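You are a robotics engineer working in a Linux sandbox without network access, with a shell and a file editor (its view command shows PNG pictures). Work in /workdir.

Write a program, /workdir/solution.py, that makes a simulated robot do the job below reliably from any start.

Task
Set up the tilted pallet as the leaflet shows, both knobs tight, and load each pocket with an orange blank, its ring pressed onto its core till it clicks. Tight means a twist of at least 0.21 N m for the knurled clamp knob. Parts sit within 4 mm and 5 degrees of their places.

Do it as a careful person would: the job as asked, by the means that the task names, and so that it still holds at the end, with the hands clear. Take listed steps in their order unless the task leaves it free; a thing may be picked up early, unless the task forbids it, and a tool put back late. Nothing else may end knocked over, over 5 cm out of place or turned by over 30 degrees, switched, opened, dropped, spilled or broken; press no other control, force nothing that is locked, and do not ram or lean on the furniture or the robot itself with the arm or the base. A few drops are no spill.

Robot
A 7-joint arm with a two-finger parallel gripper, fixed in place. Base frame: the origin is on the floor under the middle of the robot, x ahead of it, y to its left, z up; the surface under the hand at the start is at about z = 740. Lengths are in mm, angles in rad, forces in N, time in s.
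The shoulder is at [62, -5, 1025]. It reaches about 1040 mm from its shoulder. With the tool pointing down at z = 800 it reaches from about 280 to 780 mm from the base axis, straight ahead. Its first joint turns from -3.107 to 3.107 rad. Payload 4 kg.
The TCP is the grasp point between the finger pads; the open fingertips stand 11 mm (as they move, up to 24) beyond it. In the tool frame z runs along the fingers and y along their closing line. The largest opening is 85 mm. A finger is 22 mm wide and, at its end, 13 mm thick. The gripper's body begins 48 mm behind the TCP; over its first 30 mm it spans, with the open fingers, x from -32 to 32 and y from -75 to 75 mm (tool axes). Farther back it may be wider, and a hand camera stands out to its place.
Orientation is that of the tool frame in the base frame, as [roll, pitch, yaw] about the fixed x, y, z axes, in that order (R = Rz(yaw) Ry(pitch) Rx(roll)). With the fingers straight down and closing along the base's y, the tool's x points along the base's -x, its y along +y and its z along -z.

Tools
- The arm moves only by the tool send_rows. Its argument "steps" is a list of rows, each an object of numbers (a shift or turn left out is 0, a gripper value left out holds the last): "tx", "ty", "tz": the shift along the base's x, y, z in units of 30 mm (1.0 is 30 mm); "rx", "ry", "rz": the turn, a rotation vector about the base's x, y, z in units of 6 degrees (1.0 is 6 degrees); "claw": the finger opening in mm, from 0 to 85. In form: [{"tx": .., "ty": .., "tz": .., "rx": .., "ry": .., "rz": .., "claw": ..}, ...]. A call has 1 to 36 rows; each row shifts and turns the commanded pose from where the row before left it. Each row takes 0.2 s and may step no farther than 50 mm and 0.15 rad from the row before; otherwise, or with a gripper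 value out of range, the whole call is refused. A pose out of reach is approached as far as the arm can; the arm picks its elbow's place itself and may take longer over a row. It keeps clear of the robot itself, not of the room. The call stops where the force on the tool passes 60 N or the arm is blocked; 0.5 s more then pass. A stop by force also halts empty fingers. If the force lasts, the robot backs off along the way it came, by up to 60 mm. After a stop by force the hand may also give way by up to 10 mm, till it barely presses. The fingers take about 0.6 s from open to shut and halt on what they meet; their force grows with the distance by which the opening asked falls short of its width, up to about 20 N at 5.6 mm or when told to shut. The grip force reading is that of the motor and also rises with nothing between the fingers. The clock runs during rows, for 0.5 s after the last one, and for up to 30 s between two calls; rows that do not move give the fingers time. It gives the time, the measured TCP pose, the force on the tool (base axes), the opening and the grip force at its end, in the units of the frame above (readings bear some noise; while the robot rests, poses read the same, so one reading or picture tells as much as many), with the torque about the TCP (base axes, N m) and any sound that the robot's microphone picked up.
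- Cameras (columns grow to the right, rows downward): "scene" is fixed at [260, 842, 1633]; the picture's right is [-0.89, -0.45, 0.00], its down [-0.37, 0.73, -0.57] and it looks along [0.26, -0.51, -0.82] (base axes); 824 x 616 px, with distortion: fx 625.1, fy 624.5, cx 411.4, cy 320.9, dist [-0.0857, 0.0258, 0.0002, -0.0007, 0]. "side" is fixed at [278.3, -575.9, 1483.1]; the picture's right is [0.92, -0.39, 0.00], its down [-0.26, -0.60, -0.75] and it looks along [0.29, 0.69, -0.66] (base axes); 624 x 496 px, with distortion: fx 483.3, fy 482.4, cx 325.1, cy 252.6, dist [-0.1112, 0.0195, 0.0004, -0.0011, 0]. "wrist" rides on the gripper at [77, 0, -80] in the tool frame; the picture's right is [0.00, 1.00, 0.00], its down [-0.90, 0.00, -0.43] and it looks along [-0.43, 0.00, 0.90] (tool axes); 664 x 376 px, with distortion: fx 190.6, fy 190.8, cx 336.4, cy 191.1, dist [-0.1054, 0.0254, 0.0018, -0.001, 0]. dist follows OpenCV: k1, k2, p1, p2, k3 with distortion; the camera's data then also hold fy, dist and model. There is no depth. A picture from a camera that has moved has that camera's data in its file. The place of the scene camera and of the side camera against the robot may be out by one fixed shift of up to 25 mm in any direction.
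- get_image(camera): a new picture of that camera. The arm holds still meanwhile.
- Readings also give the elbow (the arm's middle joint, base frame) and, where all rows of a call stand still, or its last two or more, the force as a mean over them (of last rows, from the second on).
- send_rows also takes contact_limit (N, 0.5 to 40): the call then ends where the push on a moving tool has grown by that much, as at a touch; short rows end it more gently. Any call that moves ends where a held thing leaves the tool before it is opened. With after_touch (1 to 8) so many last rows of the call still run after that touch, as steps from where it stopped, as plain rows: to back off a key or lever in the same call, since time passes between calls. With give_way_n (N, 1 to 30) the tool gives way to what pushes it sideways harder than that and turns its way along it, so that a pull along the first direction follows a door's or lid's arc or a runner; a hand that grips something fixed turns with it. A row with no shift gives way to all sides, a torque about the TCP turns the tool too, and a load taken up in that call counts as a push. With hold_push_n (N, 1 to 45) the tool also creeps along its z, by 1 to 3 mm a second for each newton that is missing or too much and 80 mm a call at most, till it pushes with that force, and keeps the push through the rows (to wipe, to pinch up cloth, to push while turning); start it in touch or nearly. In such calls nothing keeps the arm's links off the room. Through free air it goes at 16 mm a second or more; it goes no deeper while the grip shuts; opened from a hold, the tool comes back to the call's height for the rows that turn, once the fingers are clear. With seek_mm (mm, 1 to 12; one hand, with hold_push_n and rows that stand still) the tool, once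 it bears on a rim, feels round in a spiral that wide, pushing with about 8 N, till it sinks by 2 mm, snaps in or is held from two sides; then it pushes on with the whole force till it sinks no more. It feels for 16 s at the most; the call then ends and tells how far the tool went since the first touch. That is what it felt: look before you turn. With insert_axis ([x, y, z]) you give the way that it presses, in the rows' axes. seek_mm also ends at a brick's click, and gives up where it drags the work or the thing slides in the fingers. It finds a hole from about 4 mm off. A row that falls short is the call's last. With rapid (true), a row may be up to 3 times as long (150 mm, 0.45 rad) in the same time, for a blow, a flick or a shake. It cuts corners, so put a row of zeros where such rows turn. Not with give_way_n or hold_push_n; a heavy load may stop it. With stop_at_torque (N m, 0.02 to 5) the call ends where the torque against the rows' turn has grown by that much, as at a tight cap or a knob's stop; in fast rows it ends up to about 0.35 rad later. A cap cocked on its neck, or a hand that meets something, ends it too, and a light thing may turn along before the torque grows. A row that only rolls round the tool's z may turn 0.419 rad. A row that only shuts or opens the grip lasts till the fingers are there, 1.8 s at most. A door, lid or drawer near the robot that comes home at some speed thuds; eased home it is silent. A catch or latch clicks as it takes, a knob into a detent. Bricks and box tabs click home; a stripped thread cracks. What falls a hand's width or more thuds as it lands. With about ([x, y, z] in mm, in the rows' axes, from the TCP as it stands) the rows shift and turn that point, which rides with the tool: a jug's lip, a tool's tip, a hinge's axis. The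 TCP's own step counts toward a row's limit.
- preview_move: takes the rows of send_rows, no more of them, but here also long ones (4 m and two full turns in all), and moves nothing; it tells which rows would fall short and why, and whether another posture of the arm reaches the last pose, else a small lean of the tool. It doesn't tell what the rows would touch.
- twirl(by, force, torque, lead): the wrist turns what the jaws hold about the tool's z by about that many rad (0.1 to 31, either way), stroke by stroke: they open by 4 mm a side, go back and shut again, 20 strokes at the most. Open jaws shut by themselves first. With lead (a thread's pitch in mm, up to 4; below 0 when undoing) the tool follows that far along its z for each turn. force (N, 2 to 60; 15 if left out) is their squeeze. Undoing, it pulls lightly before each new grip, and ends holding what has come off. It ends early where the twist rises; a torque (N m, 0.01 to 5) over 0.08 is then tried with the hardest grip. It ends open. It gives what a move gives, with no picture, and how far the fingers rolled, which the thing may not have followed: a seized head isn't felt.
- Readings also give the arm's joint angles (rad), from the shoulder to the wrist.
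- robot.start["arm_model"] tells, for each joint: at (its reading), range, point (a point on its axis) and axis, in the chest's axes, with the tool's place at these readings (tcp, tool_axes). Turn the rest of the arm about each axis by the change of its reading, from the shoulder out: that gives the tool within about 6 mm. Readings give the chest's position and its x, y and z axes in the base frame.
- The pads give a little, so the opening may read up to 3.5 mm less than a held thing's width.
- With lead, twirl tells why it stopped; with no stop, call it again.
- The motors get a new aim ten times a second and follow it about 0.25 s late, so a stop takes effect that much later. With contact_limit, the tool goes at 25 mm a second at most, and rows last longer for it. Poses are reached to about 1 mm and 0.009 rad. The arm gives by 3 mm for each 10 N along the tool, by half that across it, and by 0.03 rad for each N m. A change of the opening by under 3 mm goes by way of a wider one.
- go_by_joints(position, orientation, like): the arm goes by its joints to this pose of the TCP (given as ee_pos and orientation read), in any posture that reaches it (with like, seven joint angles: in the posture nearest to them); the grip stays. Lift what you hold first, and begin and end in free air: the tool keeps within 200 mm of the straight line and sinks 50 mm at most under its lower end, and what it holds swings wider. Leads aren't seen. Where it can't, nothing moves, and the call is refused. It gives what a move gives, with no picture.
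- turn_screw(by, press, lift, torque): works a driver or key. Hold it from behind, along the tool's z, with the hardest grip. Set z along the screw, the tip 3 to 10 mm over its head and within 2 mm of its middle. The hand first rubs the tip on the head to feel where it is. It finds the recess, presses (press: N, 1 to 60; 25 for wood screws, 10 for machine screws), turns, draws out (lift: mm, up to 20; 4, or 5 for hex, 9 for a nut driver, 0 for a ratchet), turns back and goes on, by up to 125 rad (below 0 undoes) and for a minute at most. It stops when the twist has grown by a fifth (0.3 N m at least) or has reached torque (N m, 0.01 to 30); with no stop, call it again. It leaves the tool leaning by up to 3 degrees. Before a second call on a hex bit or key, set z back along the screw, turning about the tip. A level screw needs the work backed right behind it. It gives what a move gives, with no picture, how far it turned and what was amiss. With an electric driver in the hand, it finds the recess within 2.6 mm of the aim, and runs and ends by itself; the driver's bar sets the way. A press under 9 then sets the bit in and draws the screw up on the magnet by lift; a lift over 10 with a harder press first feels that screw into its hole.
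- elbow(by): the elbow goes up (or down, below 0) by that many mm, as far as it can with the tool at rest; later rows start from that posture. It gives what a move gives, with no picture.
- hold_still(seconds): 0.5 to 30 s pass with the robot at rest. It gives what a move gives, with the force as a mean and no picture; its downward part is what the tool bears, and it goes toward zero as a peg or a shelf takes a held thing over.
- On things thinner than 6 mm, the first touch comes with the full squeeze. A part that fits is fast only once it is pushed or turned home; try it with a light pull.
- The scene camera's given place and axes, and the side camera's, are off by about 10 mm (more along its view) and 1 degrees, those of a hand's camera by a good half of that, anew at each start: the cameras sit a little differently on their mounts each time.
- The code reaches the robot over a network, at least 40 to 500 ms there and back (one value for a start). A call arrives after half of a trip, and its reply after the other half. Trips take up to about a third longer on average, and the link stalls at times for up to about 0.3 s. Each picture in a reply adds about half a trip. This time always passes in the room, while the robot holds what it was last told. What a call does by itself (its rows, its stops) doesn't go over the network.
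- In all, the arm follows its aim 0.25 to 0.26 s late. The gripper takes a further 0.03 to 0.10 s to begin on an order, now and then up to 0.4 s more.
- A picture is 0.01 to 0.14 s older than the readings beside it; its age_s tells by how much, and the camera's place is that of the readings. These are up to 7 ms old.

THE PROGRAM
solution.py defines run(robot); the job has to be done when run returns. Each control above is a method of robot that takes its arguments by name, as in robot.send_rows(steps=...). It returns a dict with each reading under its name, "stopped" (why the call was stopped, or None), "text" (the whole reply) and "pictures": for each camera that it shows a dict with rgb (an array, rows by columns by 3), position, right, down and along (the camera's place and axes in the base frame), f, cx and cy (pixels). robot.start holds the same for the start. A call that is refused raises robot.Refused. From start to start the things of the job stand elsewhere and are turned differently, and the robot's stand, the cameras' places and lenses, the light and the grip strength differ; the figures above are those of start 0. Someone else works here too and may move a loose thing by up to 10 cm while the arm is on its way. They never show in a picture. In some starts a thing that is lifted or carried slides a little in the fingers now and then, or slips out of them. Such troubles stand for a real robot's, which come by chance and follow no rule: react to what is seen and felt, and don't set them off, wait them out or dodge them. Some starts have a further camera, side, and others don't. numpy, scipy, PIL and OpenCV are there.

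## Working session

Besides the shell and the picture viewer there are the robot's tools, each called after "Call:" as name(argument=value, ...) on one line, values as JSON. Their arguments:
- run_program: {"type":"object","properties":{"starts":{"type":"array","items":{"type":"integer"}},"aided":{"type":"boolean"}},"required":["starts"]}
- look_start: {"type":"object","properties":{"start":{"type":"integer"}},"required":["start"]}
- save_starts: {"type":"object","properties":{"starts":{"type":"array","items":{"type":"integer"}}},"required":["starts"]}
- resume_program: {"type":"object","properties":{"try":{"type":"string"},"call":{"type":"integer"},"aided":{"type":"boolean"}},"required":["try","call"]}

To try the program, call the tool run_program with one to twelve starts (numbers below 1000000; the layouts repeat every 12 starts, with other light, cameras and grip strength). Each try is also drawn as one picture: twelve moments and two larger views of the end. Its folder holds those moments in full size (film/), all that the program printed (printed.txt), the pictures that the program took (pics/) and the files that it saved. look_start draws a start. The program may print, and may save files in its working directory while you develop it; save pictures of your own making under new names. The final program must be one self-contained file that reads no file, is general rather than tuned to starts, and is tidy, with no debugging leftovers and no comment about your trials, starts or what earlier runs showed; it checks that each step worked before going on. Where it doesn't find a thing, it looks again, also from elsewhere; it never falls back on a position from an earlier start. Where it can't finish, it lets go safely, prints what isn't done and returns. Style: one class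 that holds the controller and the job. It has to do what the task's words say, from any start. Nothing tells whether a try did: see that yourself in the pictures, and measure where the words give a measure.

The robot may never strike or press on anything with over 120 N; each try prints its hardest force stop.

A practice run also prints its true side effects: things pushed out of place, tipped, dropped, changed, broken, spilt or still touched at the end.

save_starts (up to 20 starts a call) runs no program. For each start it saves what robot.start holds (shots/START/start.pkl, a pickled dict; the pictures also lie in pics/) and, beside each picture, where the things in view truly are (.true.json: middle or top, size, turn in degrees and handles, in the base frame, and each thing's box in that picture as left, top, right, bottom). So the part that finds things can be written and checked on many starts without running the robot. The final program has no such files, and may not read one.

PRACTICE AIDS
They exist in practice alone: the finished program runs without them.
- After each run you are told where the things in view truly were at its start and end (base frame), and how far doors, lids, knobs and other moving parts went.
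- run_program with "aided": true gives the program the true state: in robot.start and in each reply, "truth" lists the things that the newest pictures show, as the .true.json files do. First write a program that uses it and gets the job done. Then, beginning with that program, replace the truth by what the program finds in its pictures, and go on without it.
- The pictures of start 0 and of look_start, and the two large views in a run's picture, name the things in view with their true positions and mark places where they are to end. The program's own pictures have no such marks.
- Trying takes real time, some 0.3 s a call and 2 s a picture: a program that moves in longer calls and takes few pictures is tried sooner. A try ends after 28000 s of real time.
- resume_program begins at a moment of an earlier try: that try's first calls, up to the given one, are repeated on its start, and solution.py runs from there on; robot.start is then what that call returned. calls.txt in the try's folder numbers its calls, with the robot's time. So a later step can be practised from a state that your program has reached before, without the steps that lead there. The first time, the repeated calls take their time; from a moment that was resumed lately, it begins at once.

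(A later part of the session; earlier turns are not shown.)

```bash
cd /workdir && ls && cat build.sh && wc -l src/*.py && cat src/a_head.py src/b_arm.py
```

```text
__pycache__
an.py
an2.py
build.sh
cal.pkl
crop.py
dev_tail.py
devlib.py
drop1.py
drop2.py
drop3.py
fast.py
lg.py
mont.py
off.py
p0.pkl
pics
prog.py
reg.pkl
rep.py
runs
shots
solution.py
solution_dev017.py
solution_prev.py
src
src_017
start0
stray.py
strays.pkl
t1.py
t10.py
t11.py
t12.py
t13.py
t14.py
t15.py
t16.py
t17.py
t18.py
t19.py
t2.py
t20.py
t21.py
t22.py
t23.py
t24.py
t25.py
t26.py
t27.py
t28.py
t29.py
t3.py
t4.py
t5.py
t6.py
t7.py
t8.py
t9.py
v
vis.py
#!/bin/bash
cd /workdir
cat src/[a-e]_*.py > prog.py
if [ "$1" = final ]; then cp prog.py solution.py; else cat prog.py $1 dev_tail.py > solution.py; fi
python3 -c "import ast;ast.parse(open('solution.py').read())"
  574 src/a_head.py
  144 src/b_arm.py
  375 src/c_look.py
  141 src/d_plan.py
  270 src/e_job.py
 1504 total
"""Sets up the tilted pallet and loads its five pockets, in the leaflet's order.

Spacers, pocket plate, clamp knobs, cored blanks, rings. Lengths are in mm, angles in rad.
A pose is a pair (origin, axes). The pallet's frame lies in the middle of its top face,
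x along the studs, y up the slope and z along the normal; the plate's frame is like it.
"""
import re
from contextlib import suppress
from functools import lru_cache
from itertools import chain, cycle, islice
from types import SimpleNamespace

import cv2
import numpy as np
from scipy.optimize import minimize
from scipy.spatial.transform import Rotation

DEG = np.pi / 180
UP = np.array([0.0, 0.0, 1.0])
TOOL_DOWN = np.diag([1.0, -1.0, -1.0])
TABLE_COLOUR = np.array([70.0, 100.0, 78.0], np.float32)

# The arm: its links, shoulder to wrist at least and at most, the wrist's bend and roll at most.
UPPER_ARM, FOREARM, HAND_LENGTH = 421.0, 315.0, 309.5
FOLDED, REACH, WRIST_BEND, WRIST_ROLL = 256.0, 722.0, 1.98, 150 * DEG
TABLE_HEIGHT, CAMERA = 740.0, (77.0, 0.0, -80.0)
# The hand looks from STAND_OFF before a grasp, and holds a part HOVER over its place for a look.
STAND_OFF, HOVER, REGRASP_COST = 65.0, 25.0, 300.0

# The pallet and what goes on it.
PALLET_HALF, PALLET_MIDDLE, PALLET_TILT = (155.0, 88.0), 42.2, 0.3
FLANGE_HALF, RAIL_Y, RAIL_TOP = (173.0, 78.0), -72.35, 13.7
STUDS, STUD_TOP, THREAD_PITCH = ((-122.5, 33.0), (122.5, 33.0)), 28.8, 1.25
PLATE_HALF, PLATE_THICK, PLATE_SEAT, PLATE_TOP = (145.0, 78.0), 3.2, 16.0, 19.2
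HANDLE_Y, HANDLE_HALF, HANDLE_TOP = 47.0, (7.0, 17.0), 28.0
POCKETS, POCKET_SIDE = ((-50.0, 33.0), (50.0, 33.0), (-100.0, -33.0), (0.0, -33.0), (100.0, -33.0)), 57.5
LEAFLET_HALF, LEAFLET_TOP, LEAFLET_LEAN, LEAFLET_DEPTH = 210.0, 265.0, 27 * DEG, 193.0
SHOULDER_TOP = 37.0
# A knob is turned till the twist is KNOB_TWIST; where the fingers slip first, KNOB_TIGHT will do.
KNOB_TWIST, KNOB_TIGHT, LEAST_KNOB_TURN = 0.30, 0.23, 25.0

# Each kind of part: its radius and height; the width where it is gripped and the fingertips' least height
# there; its places on the pallet, how far over them it can first touch, and the push that ends its way down;
# and the test that tells its edge from whatever lies behind it.
KINDS = {
    "spacer": SimpleNamespace(radius=9.0, height=16.0, width=18.0, tips=3.5, entry=STUD_TOP, push=4.0, test="brass",
                              places=[(x, y, 0.0) for x, y in STUDS]),
    "plate": SimpleNamespace(height=HANDLE_TOP, tips=6.5, entry=STUD_TOP - PLATE_SEAT, push=5.0, test="metal",
                             places=[(0.0, 0.0, PLATE_SEAT)]),
    "knob": SimpleNamespace(radius=15.0, height=20.0, width=30.0, tips=4.0, entry=STUD_TOP - PLATE_TOP, push=3.0,
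                            test="dark", places=[(x, y, PLATE_TOP) for x, y in STUDS]),
    "core": SimpleNamespace(radius=27.5, height=52.0, width=36.0, tips=39.0, entry=PLATE_TOP, push=4.0, test="either",
                            places=[(x, y, 0.0) for x, y in POCKETS]),
    "ring": SimpleNamespace(radius=27.5, height=32.0, width=55.0, tips=9.0, entry=15.0, push=8.0, test="orange",
                            places=[(x, y, SHOULDER_TOP) for x, y in POCKETS]),
}
PROFILES = {
    "spacer": ((-0.7, -0.2), (-0.35, 14.9)),
    "knob": ((-1.0, 3.6), (-0.5, 18.9)),
    "core": ((0.0, 1.3), (0.0, 30.0), (-1.3, 35.4), (-9.4, 50.0)),
    "ring": ((-0.45, -0.3), (-0.25, 30.0)),
}

# What marks a standing part seen from above: (height, inner and outer radius, colour, least and most share).
GREEN, ORANGE, BRASS, GREY = range(4)
KNOB_SHADE, CORE_SHADE = 88.0, 125.0
MARKS = {
    "ring": ((32, 15, 24, ORANGE, 0.85, 1), (32, 31, 36, ORANGE, 0, 0.55), (16, 0, 26, GREY, 0, 0.3)),
    "core": ((50, 13, 17, GREY, 0.6, 1), (32, 21, 26, GREEN, 0, 0.12), (8, 20, 26, GREEN, 0, 0.12),
             (8, 0, 27, ORANGE, 0.04, 1), (32, 31, 36, GREY, 0, 0.45)),
    "knob": ((16, 0, 12, GREY, 0.8, 1), (16, 21, 27, GREEN, 0.55, 1), (10, 0, 22, ORANGE, 0, 0.03)),
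    "spacer": ((10, 0, 7.5, BRASS, 0.4, 1), (10, 14, 19, GREEN, 0.6, 1)),
}
# The round parts as stacked cylinders from the foot up: (radius, bottom, top, colour).
SOLIDS = {
    "spacer": ((9.0, 0, 16, BRASS),),
    "knob": ((9.0, 0, 4, GREY), (15.0, 4, 20, GREY)),
    "core": ((27.5, 0, 32, ORANGE), (26.0, 32, 37, GREY), (18.0, 37, 52, GREY)),
    "ring": ((27.5, 0, 32, ORANGE),),
}

# Where the pallet is looked at from: the TCP's x, y and height, the tool's yaw and lean.
PALLET_VIEWS = ((20, -10, 115, 85 * DEG, -10 * DEG), (-20, -10, 115, 80 * DEG, 25 * DEG), (0, -30, 95, 0, 25 * DEG),
                (20, -10, 115, -80 * DEG, 25 * DEG), (-20, -10, 115, -85 * DEG, -10 * DEG))
# How a fallen part is looked at: the tool's yaw, from straight outward, and its lean.
STRAY_VIEWS = ((115 * DEG, -8 * DEG), (0, 12 * DEG), (0, -12 * DEG), (-115 * DEG, -8 * DEG))
# Where the table is searched from: degrees round the shoulder from the pallet, and the radius.
SEARCH_VIEWS = ((0, 400), (-35, 420), (-45, 660), (-20, 700), (5, 720), (35, 660), (40, 420), (60, 560), (-65, 520))


# ---------------------------------------------------------------- geometry

def turn(x, y=None, z=None):
    """The rotation matrix of a rotation vector."""
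    return cv2.Rodrigues(np.array(x if y is None else (x, y, z), float))[0]


def turn_between(first, second):
    """The rotation vector, in base axes, that takes the first axes to the second."""
    return Rotation.from_matrix(second @ first.T).as_rotvec()


def swing(first, second):
    """The shortest rotation vector that takes one unit vector to another."""
    axis = np.cross(first, second)
    size = np.linalg.norm(axis)
    return axis * np.arctan2(size, first @ second) / max(size, 1e-9)


def wrap(angle):
    return (angle + np.pi) % (2 * np.pi) - np.pi


def compose(outer, inner):
    return outer[0] + outer[1] @ inner[0], outer[1] @ inner[1]


def invert(pose):
    return -pose[0] @ pose[1], pose[1].T


def place(pose, points):
    return pose[0] + np.asarray(points, float) @ pose[1].T


def local(pose, points):
    return (np.asarray(points, float) - pose[0]) @ pose[1]


def shifted(pose, step):
    return pose[0] + step, pose[1]


def backed(pose, distance):
    """A tool pose drawn back along the fingers."""
    return shifted(pose, -distance * pose[1][:, 2])


def upright(xy, height, yaw=0.0):
    return np.array([xy[0], xy[1], height], float), turn(0, 0, yaw)


def overturned(kind, pose):
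    """A part's pose with its ends swapped."""
    return compose(pose, (KINDS[kind].height * UP, TOOL_DOWN))


def yaw_of(pose):
    return np.arctan2(pose[1][1, 0], pose[1][0, 0])


def tool_axes(yaw, lean=0.0):
    """Fingers down, the camera's side toward yaw, the tips leaning to that side."""
    return turn(0, 0, yaw) @ turn(0, -lean, 0) @ TOOL_DOWN


def lattice(xs, ys, zs):
    return np.stack(np.meshgrid(xs, ys, zs), -1).reshape(-1, 3).astype(float)


def fingertip(opening):
    """How far the fingertips stand beyond the TCP."""
    return np.sqrt(57.15 ** 2 - (opening / 2 - 5.3) ** 2) - 32.7


def hand_blocks(opening):
    """Point clouds of the hand's convex blocks, in the tool frame."""
    half, tip = opening / 2, fingertip(opening)
    blocks = []
    for side in (-1, 1):
        blocks.append(lattice((-11, -4, 4, 11), side * (half + np.array([0, 13])), tip - np.array([0, 9, 18, 28, 38])))
        blocks.append(np.vstack([lattice((-14, 0, 14), side * (half + np.array([0, 10, 20])), [tip - 36]),
                                 lattice((-14, 0, 14), side * (half + np.array([0, 16, 33])), [tip - 48, tip - 57])]))
        blocks.append(np.vstack([lattice((-20, 0, 20), side * (half + np.array([1, 14])), [tip - 41]),
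                                 lattice((-20, 0, 20), side * np.array([7, 22]), [-78])]))
        blocks.append(np.vstack([lattice((-14, 0, 14), side * (half + np.array([18, 33])), [tip - 52]),
                                 lattice((-16, 0, 16), side * np.array([45, 72]), [-54, -90])]))
    blocks.append(lattice((-30, -15, 0, 15, 30), (-38, -19, 0, 19, 38), (-64, -90)))
    return blocks


@lru_cache(maxsize=32)
def hand_points(opening):
    """Points on the hand, its cameras and the wrist, in the tool frame."""
    around = np.arange(10) * np.pi / 5
    wrist = [np.c_[48 * np.cos(around), 48 * np.sin(around), np.full(10, z)] for z in (-140, -220, -310)]
    return np.vstack(hand_blocks(opening) + wrist + [
        lattice((-32, 32), np.linspace(-75, 75, 7), [-52]),
        lattice((55, 80, 108), (-26, 0, 26), (-62, -112)),
        lattice([-68], (-22, 22), (-95, -135)),
        lattice([85], (-48, 0, 48), (-155, -195))])


def box_distance(points, low, high):
    """Signed distance of points from an upright box."""
    outside = np.maximum(np.asarray(low) - points, points - np.asarray(high))
    return np.linalg.norm(np.maximum(outside, 0), axis=-1) + np.minimum(outside.max(-1), 0)


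def post_distance(points, radius, height):
    """Signed distance of points from a cylinder that stands on the origin."""
    across = np.hypot(points[..., 0], points[..., 1]) - radius
    above = np.abs(points[..., 2] - height / 2) - height / 2
    return np.where((across > 0) & (above > 0), np.hypot(across, above), np.maximum(across, above))


# ---------------------------------------------------------------- outlines

def circle(radius, count=40, middle=(0.0, 0.0), hole=False):
    angles = (np.arange(count) + 0.5) * 2 * np.pi / count
    normals = np.c_[np.cos(angles), np.sin(angles)]
    return middle + radius * normals, -normals if hole else normals


def rectangle(half, spacing=7.0, margin=5.0, middle=(0.0, 0.0), angle=0.0, hole=False):
    points, normals = [], []
    for k in range(4):
        normal = np.array([np.cos(angle + k * np.pi / 2), np.sin(angle + k * np.pi / 2)])
        length = half[1 - k % 2] - margin
        along = np.linspace(-length, length, int(2 * length / spacing) + 1)
        points.append(middle + normal * half[k % 2] + along[:, None] * [-normal[1], normal[0]])
        normals.append(np.tile(-normal if hole else normal, (len(along), 1)))
    return np.vstack(points), np.vstack(normals)


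def wall(outline, profile, test, facing=False):
    """Edge samples of a wall. Its profile lists corners as (offset outward, height); the one that
    stands out most from the camera is the edge. facing keeps only what faces the camera."""
    return SimpleNamespace(points=outline[0], normals=outline[1], profile=np.array(profile), test=test, facing=facing)


def silhouette(w, eye):
    """The points of a wall that make its edge for an eye in the wall's frame, with their normals."""
    away = ((w.points - eye[:2]) * w.normals).sum(1)
    corner = w.profile[((away[:, None] + w.profile[:, 0]) / np.maximum(eye[2] - w.profile[:, 1], 1)).argmax(1)]
    keep = (away < 0) | (not w.facing)
    return np.c_[w.points + corner[:, :1] * w.normals, corner[:, 1]][keep], np.c_[w.normals, 0 * away][keep]


def pallet_walls():
    points, normals = rectangle(PALLET_HALF)
    ends, high, low = abs(normals[:, 0]) > 0.5, normals[:, 1] > 0.5, normals[:, 1] < -0.5
    rail = np.linspace((-140, RAIL_Y), (140, RAIL_Y), 36), np.tile((0.0, 1.0), (36, 1))
    return [wall((points[ends], normals[ends]), ((0.45, -5.9), (0.25, -1.45)), "slab"),
            wall((points[high], normals[high]), ((0.1, -5.0), (-0.3, -1.2)), "slab"),
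            wall((points[low], normals[low]), ((0.3, -5.0),), "slab", facing=True),
            wall(rail, ((0, -0.1), (-0.6, RAIL_TOP)), "dark")]


def plate_walls(test):
    outlines = [rectangle(PLATE_HALF)] + [
        rectangle((POCKET_SIDE / 2,) * 2, 5.0, 12.0, middle, np.pi / 4, hole=True) for middle in POCKETS]
    return [wall(outline, ((0, 0.5), (0, PLATE_THICK - 0.7)), test) for outline in outlines]


def part_walls(kind, test="table"):
    if kind == "plate":
        return plate_walls(test)
    return [wall(circle(KINDS[kind].radius), PROFILES[kind], test)]


def middle_of(part):
    return place(part.pose, KINDS[part.kind].height / 2 * UP)


def rims(radius, *heights, count=16):
    return np.vstack([np.c_[circle(radius, count)[0], np.full(count, height)] for height in heights])


def body_points(kind):
    """Points on a part or on the plate, in its own frame."""
    if kind == "plate":
        return lattice(np.linspace(-1, 1, 19) * PLATE_HALF[0], np.linspace(-1, 1, 11) * PLATE_HALF[1], [0])
    return np.vstack([rims(radius, low, high) for radius, low, high, _ in SOLIDS[kind]])


# ---------------------------------------------------------------- pictures

def project(view, points, camera=None):
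    """Pixels of base-frame points."""
    seen = local(camera or view.camera, points)
    depth = np.maximum(seen[..., 2], 1.0)
    x, y = np.clip(seen[..., 0] / depth, -4, 4), np.clip(seen[..., 1] / depth, -4, 4)
    k1, k2, p1, p2, k3 = view.dist
    square = x * x + y * y
    gain = 1 + square * (k1 + square * (k2 + square * k3))
    column = x * gain + 2 * p1 * x * y + p2 * (square + 2 * x * x)
    row = y * gain + p1 * (square + 2 * y * y) + 2 * p2 * x * y
    pixels = np.stack([column, row], -1) * view.focal + view.centre
    return np.where((seen[..., 2] > 1.0)[..., None], pixels, -1e4)


def sample(image, pixels, border=0):
    pixels = pixels.astype(np.float32)
    return cv2.remap(image, pixels[..., 0], pixels[..., 1], cv2.INTER_LINEAR, borderValue=border)


def colour_classes(image):
    """Shares of table green, orange, brass and grey in each pixel of a balanced picture."""
    red, green, blue = image[..., 0], image[..., 1], image[..., 2]
    table = np.clip(((green - np.maximum(red, blue)) / (green + 12) - 0.04) / 0.08, 0, 1)
    orange = np.clip((red / (green + 6) - 1.45) / 0.3, 0, 1)
    brass = np.clip(((np.minimum(red, green) - blue) / (green + 12) - 0.18) / 0.14, 0, 1) * (1 - orange) * (1 - table)
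    return np.stack([table, orange, brass, np.clip(1 - table - orange - brass, 0, 1)], -1)


def make_view(picture, tool, opening):
    """A picture with its camera, scaled so that the table always has the same colour."""
    image = picture["rgb"].astype(np.float32)
    some = image[::3, ::3].reshape(-1, 3)
    table = some[some[:, 1] - np.maximum(some[:, 0], some[:, 2]) > 0.08 * (some[:, 1] + 12)]
< truncated lines 385-505 >
...nate([grid, np.full(grid.shape[:2] + (1,), height, np.float32)], -1)
    total = np.zeros(grid.shape[:2] + (4,), np.float32)
    for view, mask in zip(views, masks):
        total += sample(view.classes * ~mask[..., None], project(view, points))
    return total / np.maximum(total.sum(-1, keepdims=True), 1)


def level_grid(middle, half, cell):
    ticks = np.arange(-half, half + cell / 2, cell, dtype=np.float32)
    return np.stack(np.meshgrid(middle[0] + ticks, middle[1] + ticks), -1).astype(np.float32)


def shares(classes, stencil, colour):
    """The share of a colour under a stencil at each cell, and the part of the stencil that was seen."""
    stencil = (stencil / stencil.sum()).astype(np.float32)
    amount, seen = (cv2.filter2D(layer, -1, stencil, borderType=cv2.BORDER_CONSTANT)
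                    for layer in (classes[..., colour].copy(), classes @ np.ones(4, np.float32)))
    return np.maximum(amount, 0) / np.maximum(seen, 0.05), seen


def annulus(inner, outer, cell):
    radii = np.linalg.norm(level_grid((0, 0), cell * np.ceil(outer / cell), cell), axis=-1)
    return np.clip((outer - radii) / cell + 0.5, 0, 1) * np.clip((radii - inner) / cell + 0.5 + (inner == 0), 0, 1)


def match_shape(value, grid, shape, half, yaws):
    """Where, and at which yaw, a shape's weights agree best with a map of values."""
    cell = float(grid[0, 1, 0] - grid[0, 0, 0])
    cells = level_grid((0, 0), cell * np.ceil(half / cell), cell)
    best = (-np.inf, None, None)
    for yaw in yaws:
        weights = shape(*np.moveaxis(cells @ turn(0, 0, yaw)[:2, :2], -1, 0)).astype(np.float32)
        weights = np.where(weights > 0, weights / weights[weights > 0].sum(), weights / -weights[weights < 0].sum())
        score = cv2.filter2D(value, -1, weights / 2, borderType=cv2.BORDER_CONSTANT)
        at = np.unravel_index(score.argmax(), score.shape)
        if score[at] > best[0]:
            best = (float(score[at]), grid[at].astype(float), yaw)
    return best


def pallet_shape(x, y):
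    return np.where((abs(x) < 150) & (abs(y) < 78), 1.0, -1.0 * (((abs(x) > 178) | (abs(y) > 96)) & (abs(x) < 205) & (abs(y) < 125)))


def plate_shape(x, y):
    pocket = np.min([abs(x - px) + abs(y - py) for px, py in POCKETS], 0) < POCKET_SIDE * 0.7
    inside = (abs(x) < PLATE_HALF[0]) & (abs(y) < PLATE_HALF[1])
    return np.where(inside, np.where(pocket, -1.0, 1.0), -0.6 * ((abs(x) < 163) & (abs(y) < 96)))


def leaflet_shape(x, y):
    """The leaflet's foot line runs along x, with its face on the side of +y."""
    face = (abs(x) < LEAFLET_HALF - 15) & (y > 0) & (y < 40)
    return np.where(face, 1.0, -1.0 * ((abs(x) < LEAFLET_HALF + 30) & (y > -35) & ((y < 0) | (y < 12) & (abs(x) > LEAFLET_HALF))))


def marked_spots(view, hidden, grid, table):
    """The places on the table where a view shows the marks of a standing part: (kind, xy)."""
    cell, maps = float(grid[0, 1, 0] - grid[0, 0, 0]), {}
    for kind, marks in MARKS.items():
        score, fits = 0.0, True
        for height, inner, outer, colour, least, most in marks:
            if height not in maps:
                maps[height] = top_view([view], [hidden], grid, table + height)
            share, seen = shares(maps[height], annulus(inner, outer, cell), colour)
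            fits = fits & (share >= least) & (share <= most + 0.01) & (seen > 0.45)
            score = score + (share if least else 1 - share)
        score = cv2.GaussianBlur(score * fits, (0, 0), 0.8)
        for xy in grid[fits & (score == cv2.dilate(score, np.ones((9, 9))))]:
            yield kind, xy.astype(float)


def shows_marks(view, kind, pose):
    """Whether a view shows a part's own colours where a pose puts them."""
    for height, inner, outer, colour, least, _ in MARKS[kind]:
        if least and colour != GREEN:
            points = np.vstack([np.c_[circle(radius)[0], np.full(40, height)] for radius in np.linspace(inner, outer, 8)])
            seen = sample(view.classes * ~view.hand[..., None], project(view, place(pose, points))[None])[0]
            if seen[:, colour].sum() <= 0.6 * least * seen.sum():
                return False
    return True


def likeness(view, hidden, shade):
    """From -1 to 1, how much each pixel looks like a part of each colour; grey counts below a shade. 0 where hidden."""
    weights = 2 * view.classes - 1
    dark = np.clip((shade - view.image.mean(-1) - 2.5 * np.ptp(view.image, axis=-1)) / 22, -1, 1)
    weights[..., GREY] = dark if shade == KNOB_SHADE else np.minimum(dark, weights[..., GREY])
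    weights[..., GREEN] = 0
    return weights * ~hidden[..., None]


def fit_solid(kind, views, weights, middle):
    """Poses in which a round part, lying anyhow near a point, covers its own colours in the views: (score, pose)."""
    size, half = KINDS[kind], 44
    cell, shots = size.radius / 16, []
    for view, weight in zip(views, weights):
        ray = middle - view.camera[0]
        axes = turn(swing(UP, ray / np.linalg.norm(ray)))
        crop = sample(weight, project(view, middle + level_grid((0, 0), half, 1.0) * cell @ axes[:, :2].T))
        shots.append(((view.camera[0], axes), np.linalg.norm(ray) / cell, crop))
    pieces = [((low + high) / 2, rims(radius - cell / 2, low + cell / 2, high - cell / 2), colour)
              for radius, low, high, colour in SOLIDS[kind]]

    def pose_of(values, axes):
        axes = axes @ turn(values[3], values[4], 0)
        return middle + values[:3] * size.radius - axes[:, 2] * size.height / 2, axes

    def misfit(values, axes):
        pose, total = pose_of(values, axes), 0.0
        for camera, zoom, crop in shots:
            colours = np.zeros(crop.shape[:2], np.uint8)
            height = local(pose, camera[0])[2]
            for _, points, colour in sorted(pieces, key=lambda piece: -abs(piece[0] - height)):
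                seen = local(camera, place(pose, points))
                corners = np.round((seen[:, :2] / seen[:, 2:] * zoom + half) * 16).astype(np.int32)
                cv2.fillConvexPoly(colours, cv2.convexHull(corners), colour, shift=4)
            total -= np.take_along_axis(crop, colours[..., None], 2).sum()
        return total / (len(shots) * np.pi * 16 ** 2)

    def descend(values, axes, step, tries):
        simplex = values + step * np.vstack([np.zeros(5), np.eye(5)])
        best = minimize(misfit, values, (axes,), "Nelder-Mead", options={"initial_simplex": simplex, "maxfev": tries})
        return best.fun, best.x, axes

    ways = [turn(0, 0, yaw * DEG) @ turn(tilt * DEG, 0, 0)
            for tilt, step in ((0, 360), (50, 90), (90, 45), (130, 90), (180, 360)) for yaw in range(0, 360, step)]
    fits = sorted((descend(np.zeros(5), axes, 0.3, 110) for axes in ways), key=lambda fit: fit[0])
    fits = [descend(values, axes, 0.1, 140) for _, values, axes in fits[:4]]
    fits += [descend(np.r_[values[:3], 0, 0], pose_of(values, axes)[1] @ TOOL_DOWN, 0.15, 180) for _, values, axes in fits[:2]]
    return [(-cost, pose_of(values, axes)) for cost, values, axes in fits]


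def wide_end_up(views, pose):
    """Whether a ring's pose has the wide end of its bore at the top: there the bore's shade reaches farther out."""
    shade = 0.0
    for view in views:
        eye = local(pose, view.camera[0])
        top = eye[2] > 0
        inner, outer = (sample(view.image[..., 0], project(view, place(pose, rims(radius, top * KINDS["ring"].height)))[None])
                        for radius in (15.5, 23.0))
        shade += (np.mean(inner / (outer + 1)) - 0.85) * -eye[2] * abs(eye[2]) / (eye @ eye)
    return shade > 0


class PalletLoader:
    """The arm's controller, its picture of the table, and the job."""

    def __init__(self, robot):
        self.robot, self.reply = robot, robot.start
        self.aim = self.tool
        first_joint = np.array(robot.start["arm_model"]["point"][0]) * [1, 1, 0]
        self.shoulder = robot.start["chest position"] + first_joint @ np.array(robot.start["chest axes"])
        self.table, self.table_edge = TABLE_HEIGHT, None
        self.mount = self.pallet = self.leaflet = self.plate = self.held = self.dropped = None
        self.loose, self.seated, self.failed_grips = [], {}, []
        self.search_views, self.heard = cycle(SEARCH_VIEWS), ""

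    # ------------------------------------------------------------ the arm

    @property
    def tool(self):
        return np.array(self.reply["ee_pos"], float), Rotation.from_euler("xyz", self.reply["orientation"]).as_matrix()

    @property
    def opening(self):
        return float(np.clip(self.reply["grip_width"], 0, 85))

    def call(self, control, **arguments):
        """Runs one of the robot's controls. True if nothing stopped it."""
        self.reply = getattr(self.robot, control)(**arguments)
        self.heard += str(self.reply.get("heard", ""))
        return not self.reply["stopped"] and "out of reach" not in self.reply["text"]

    def send(self, path, claw=None, stride=45.0, rest=0, **options):
        """Moves through the poses of a path, then rests for some rows. True if nothing stopped it."""
        rows, last = [], self.aim
        for pose in path:
            shift, spin = pose[0] - last[0], turn_between(last[1], pose[1])
            count = int(max(np.linalg.norm(shift) / stride, np.linalg.norm(spin) / 0.14)) + 1
            step = np.r_[shift / 30, spin / (6 * DEG)] / count
            rows += [dict(zip(("tx", "ty", "tz", "rx", "ry", "rz"), step.tolist()))] * count
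            last = pose
        rows += [{"tx": 0.0}] * rest
        if claw is not None:
            rows[0] = dict(rows[0], claw=float(np.clip(claw, 0, 85)))
        for first in range(0, len(rows), 36):
            if not self.call("send_rows", steps=rows[first:first + 36], **options):
                self.aim = self.tool
                return False
        self.aim = self.tool if "hold_push_n" in options else last
        return True

    def grip(self, opening):
        self.send([], claw=opening, rest=1)

    def settle(self, pose, point=(0.0, 0.0, 20.0), within=0.6, level=0.016):
        """Takes out what the arm has missed a pose by, judged at a point of the tool.
        The wrist has play, so its turn is put right only where it is off by more than level."""
        for _ in range(5):
            miss, twist = place(self.tool, point) - place(pose, point), turn_between(pose[1], self.tool[1])
            askew = np.linalg.norm(twist) > level
            if np.linalg.norm(miss) < within and not askew or np.linalg.norm(miss) > 12:
                break
            self.aim = pose[0] + 0.6 * miss, turn(0.6 * twist * askew) @ pose[1]
            if not self.send([pose]):
                break

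    def bearing(self, pose):
        """A tool pose as the shoulder sees it: azimuth, radius, height, roll and two leans."""
        out = pose[0] - self.shoulder
        azimuth = np.arctan2(out[1], out[0])
        lean = swing(-UP, pose[1][:, 2])
        roll = wrap(yaw_of((None, turn(-lean) @ pose[1])) - azimuth)
        return np.r_[azimuth, np.hypot(out[0], out[1]), out[2], roll, (lean @ turn(0, 0, azimuth))[:2]]

    def pose_at(self, bearing):
        azimuth, radius, height, roll, lean_x, lean_y = bearing
        around = turn(0, 0, azimuth)
        return self.shoulder + around @ [radius, 0, height], around @ turn(lean_x, lean_y, 0) @ tool_axes(roll)

    def reach(self, pose):
        """How the arm stands at a tool pose with its elbow up: the mm to spare before it is stretched
        and before it is folded, and how far the wrist bends downward."""
        wrist = backed(pose, HAND_LENGTH)[0] - self.shoulder
        distance = np.linalg.norm(wrist)
        along = wrist / distance
        above = UP - along * along[2]
        ahead = min((UPPER_ARM ** 2 - FOREARM ** 2 + distance ** 2) / (2 * distance), UPPER_ARM)
        forearm = wrist - ahead * along - np.sqrt(UPPER_ARM ** 2 - ahead ** 2) * above / np.linalg.norm(above)
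        bend = swing(forearm / np.linalg.norm(forearm), pose[1][:, 2])
        downward = bend @ np.cross(UP, along) / np.linalg.norm(above)
        return min(REACH - distance, 200 * (WRIST_BEND - np.linalg.norm(bend))), distance - FOLDED, downward

    def take_posture(self, pose):
        """Goes by the joints to a pose in free air, with the elbow up and the wrist unwound."""
        bearing = self.bearing(pose)
        with suppress(self.robot.Refused):
            self.call("go_by_joints", position=pose[0].tolist(),
                      orientation=Rotation.from_matrix(pose[1]).as_euler("xyz").tolist(),
                      like=[float(bearing[0]), 0.2, 0.0, 1.5, 0.0, 1.0, 0.0])
        self.aim = self.tool

    def unwind(self, goal):
        """Rises into free air while the wrist rolls back, and takes the usual posture high over a goal."""
        here, there, wound = self.bearing(self.aim), self.bearing(goal), self.reply["joint angles"][6]
        lifted = self.pose_at(here + (0, 0, 50, -0.1 * wound, 0, 0))
        here[3] -= 0.7 * wound
        for bearing in here, there:
            bearing[1:3], bearing[4:] = (480, self.table + 380 - self.shoulder[2]), 0
        self.send([lifted, self.pose_at(here)])
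        self.take_posture(self.pose_at(there))

    def make_room(self, bearing, cloud):
        """Draws a waypoint in or raises it till it is in reach and well clear of everything."""
        for _ in range(60):
            pose = self.pose_at(bearing)
            points = place(pose, cloud)
            outer, inner, _ = self.reach(pose)
            if inner < 0:
                bearing[1] += 8
            elif bearing[1] > 380 and (outer < 0 or self.leaflet_gap(points) < 20):
                bearing[1] -= 8
            elif points[:, 2].min() < self.table + 62 or self.gap(points) < 20:
                bearing[2] += 8
            else:
                break

    def travel(self, goal, claw=None):
        """Goes round the shoulder to a pose in free air, over whatever lies on the way."""
        cloud = hand_points(self.opening)
        if claw is not None:
            cloud = np.vstack([cloud, hand_points(claw)])
        if self.held:
            cloud = np.vstack([cloud, place(self.held.pose, body_points(self.held.kind))])
        first, last = self.bearing(self.aim), self.bearing(goal)
        wound = self.reply["joint angles"][6]
        first[3] = wound + wrap(first[3] - wound)
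        count = int(np.linalg.norm((last - first) * [first[1], 1, 1, 300, 300, 300]) / (24 if self.held else 38)) + 2
        steps = np.linspace(first, last, count)
        for step in steps:
            self.make_room(step, cloud)
        heights = np.max([steps[:, 2], np.r_[steps[1:, 2], -1e3], np.r_[-1e3, steps[:-1, 2]]], 0)
        steps[:, 2] = np.minimum(np.maximum.accumulate(heights), np.maximum.accumulate(heights[::-1])[::-1])
        for step in steps:
            self.make_room(step, cloud)
        return self.send([self.pose_at(step) for step in steps] + [goal], claw, 28.0 if self.held else 45.0, rest=1)
```

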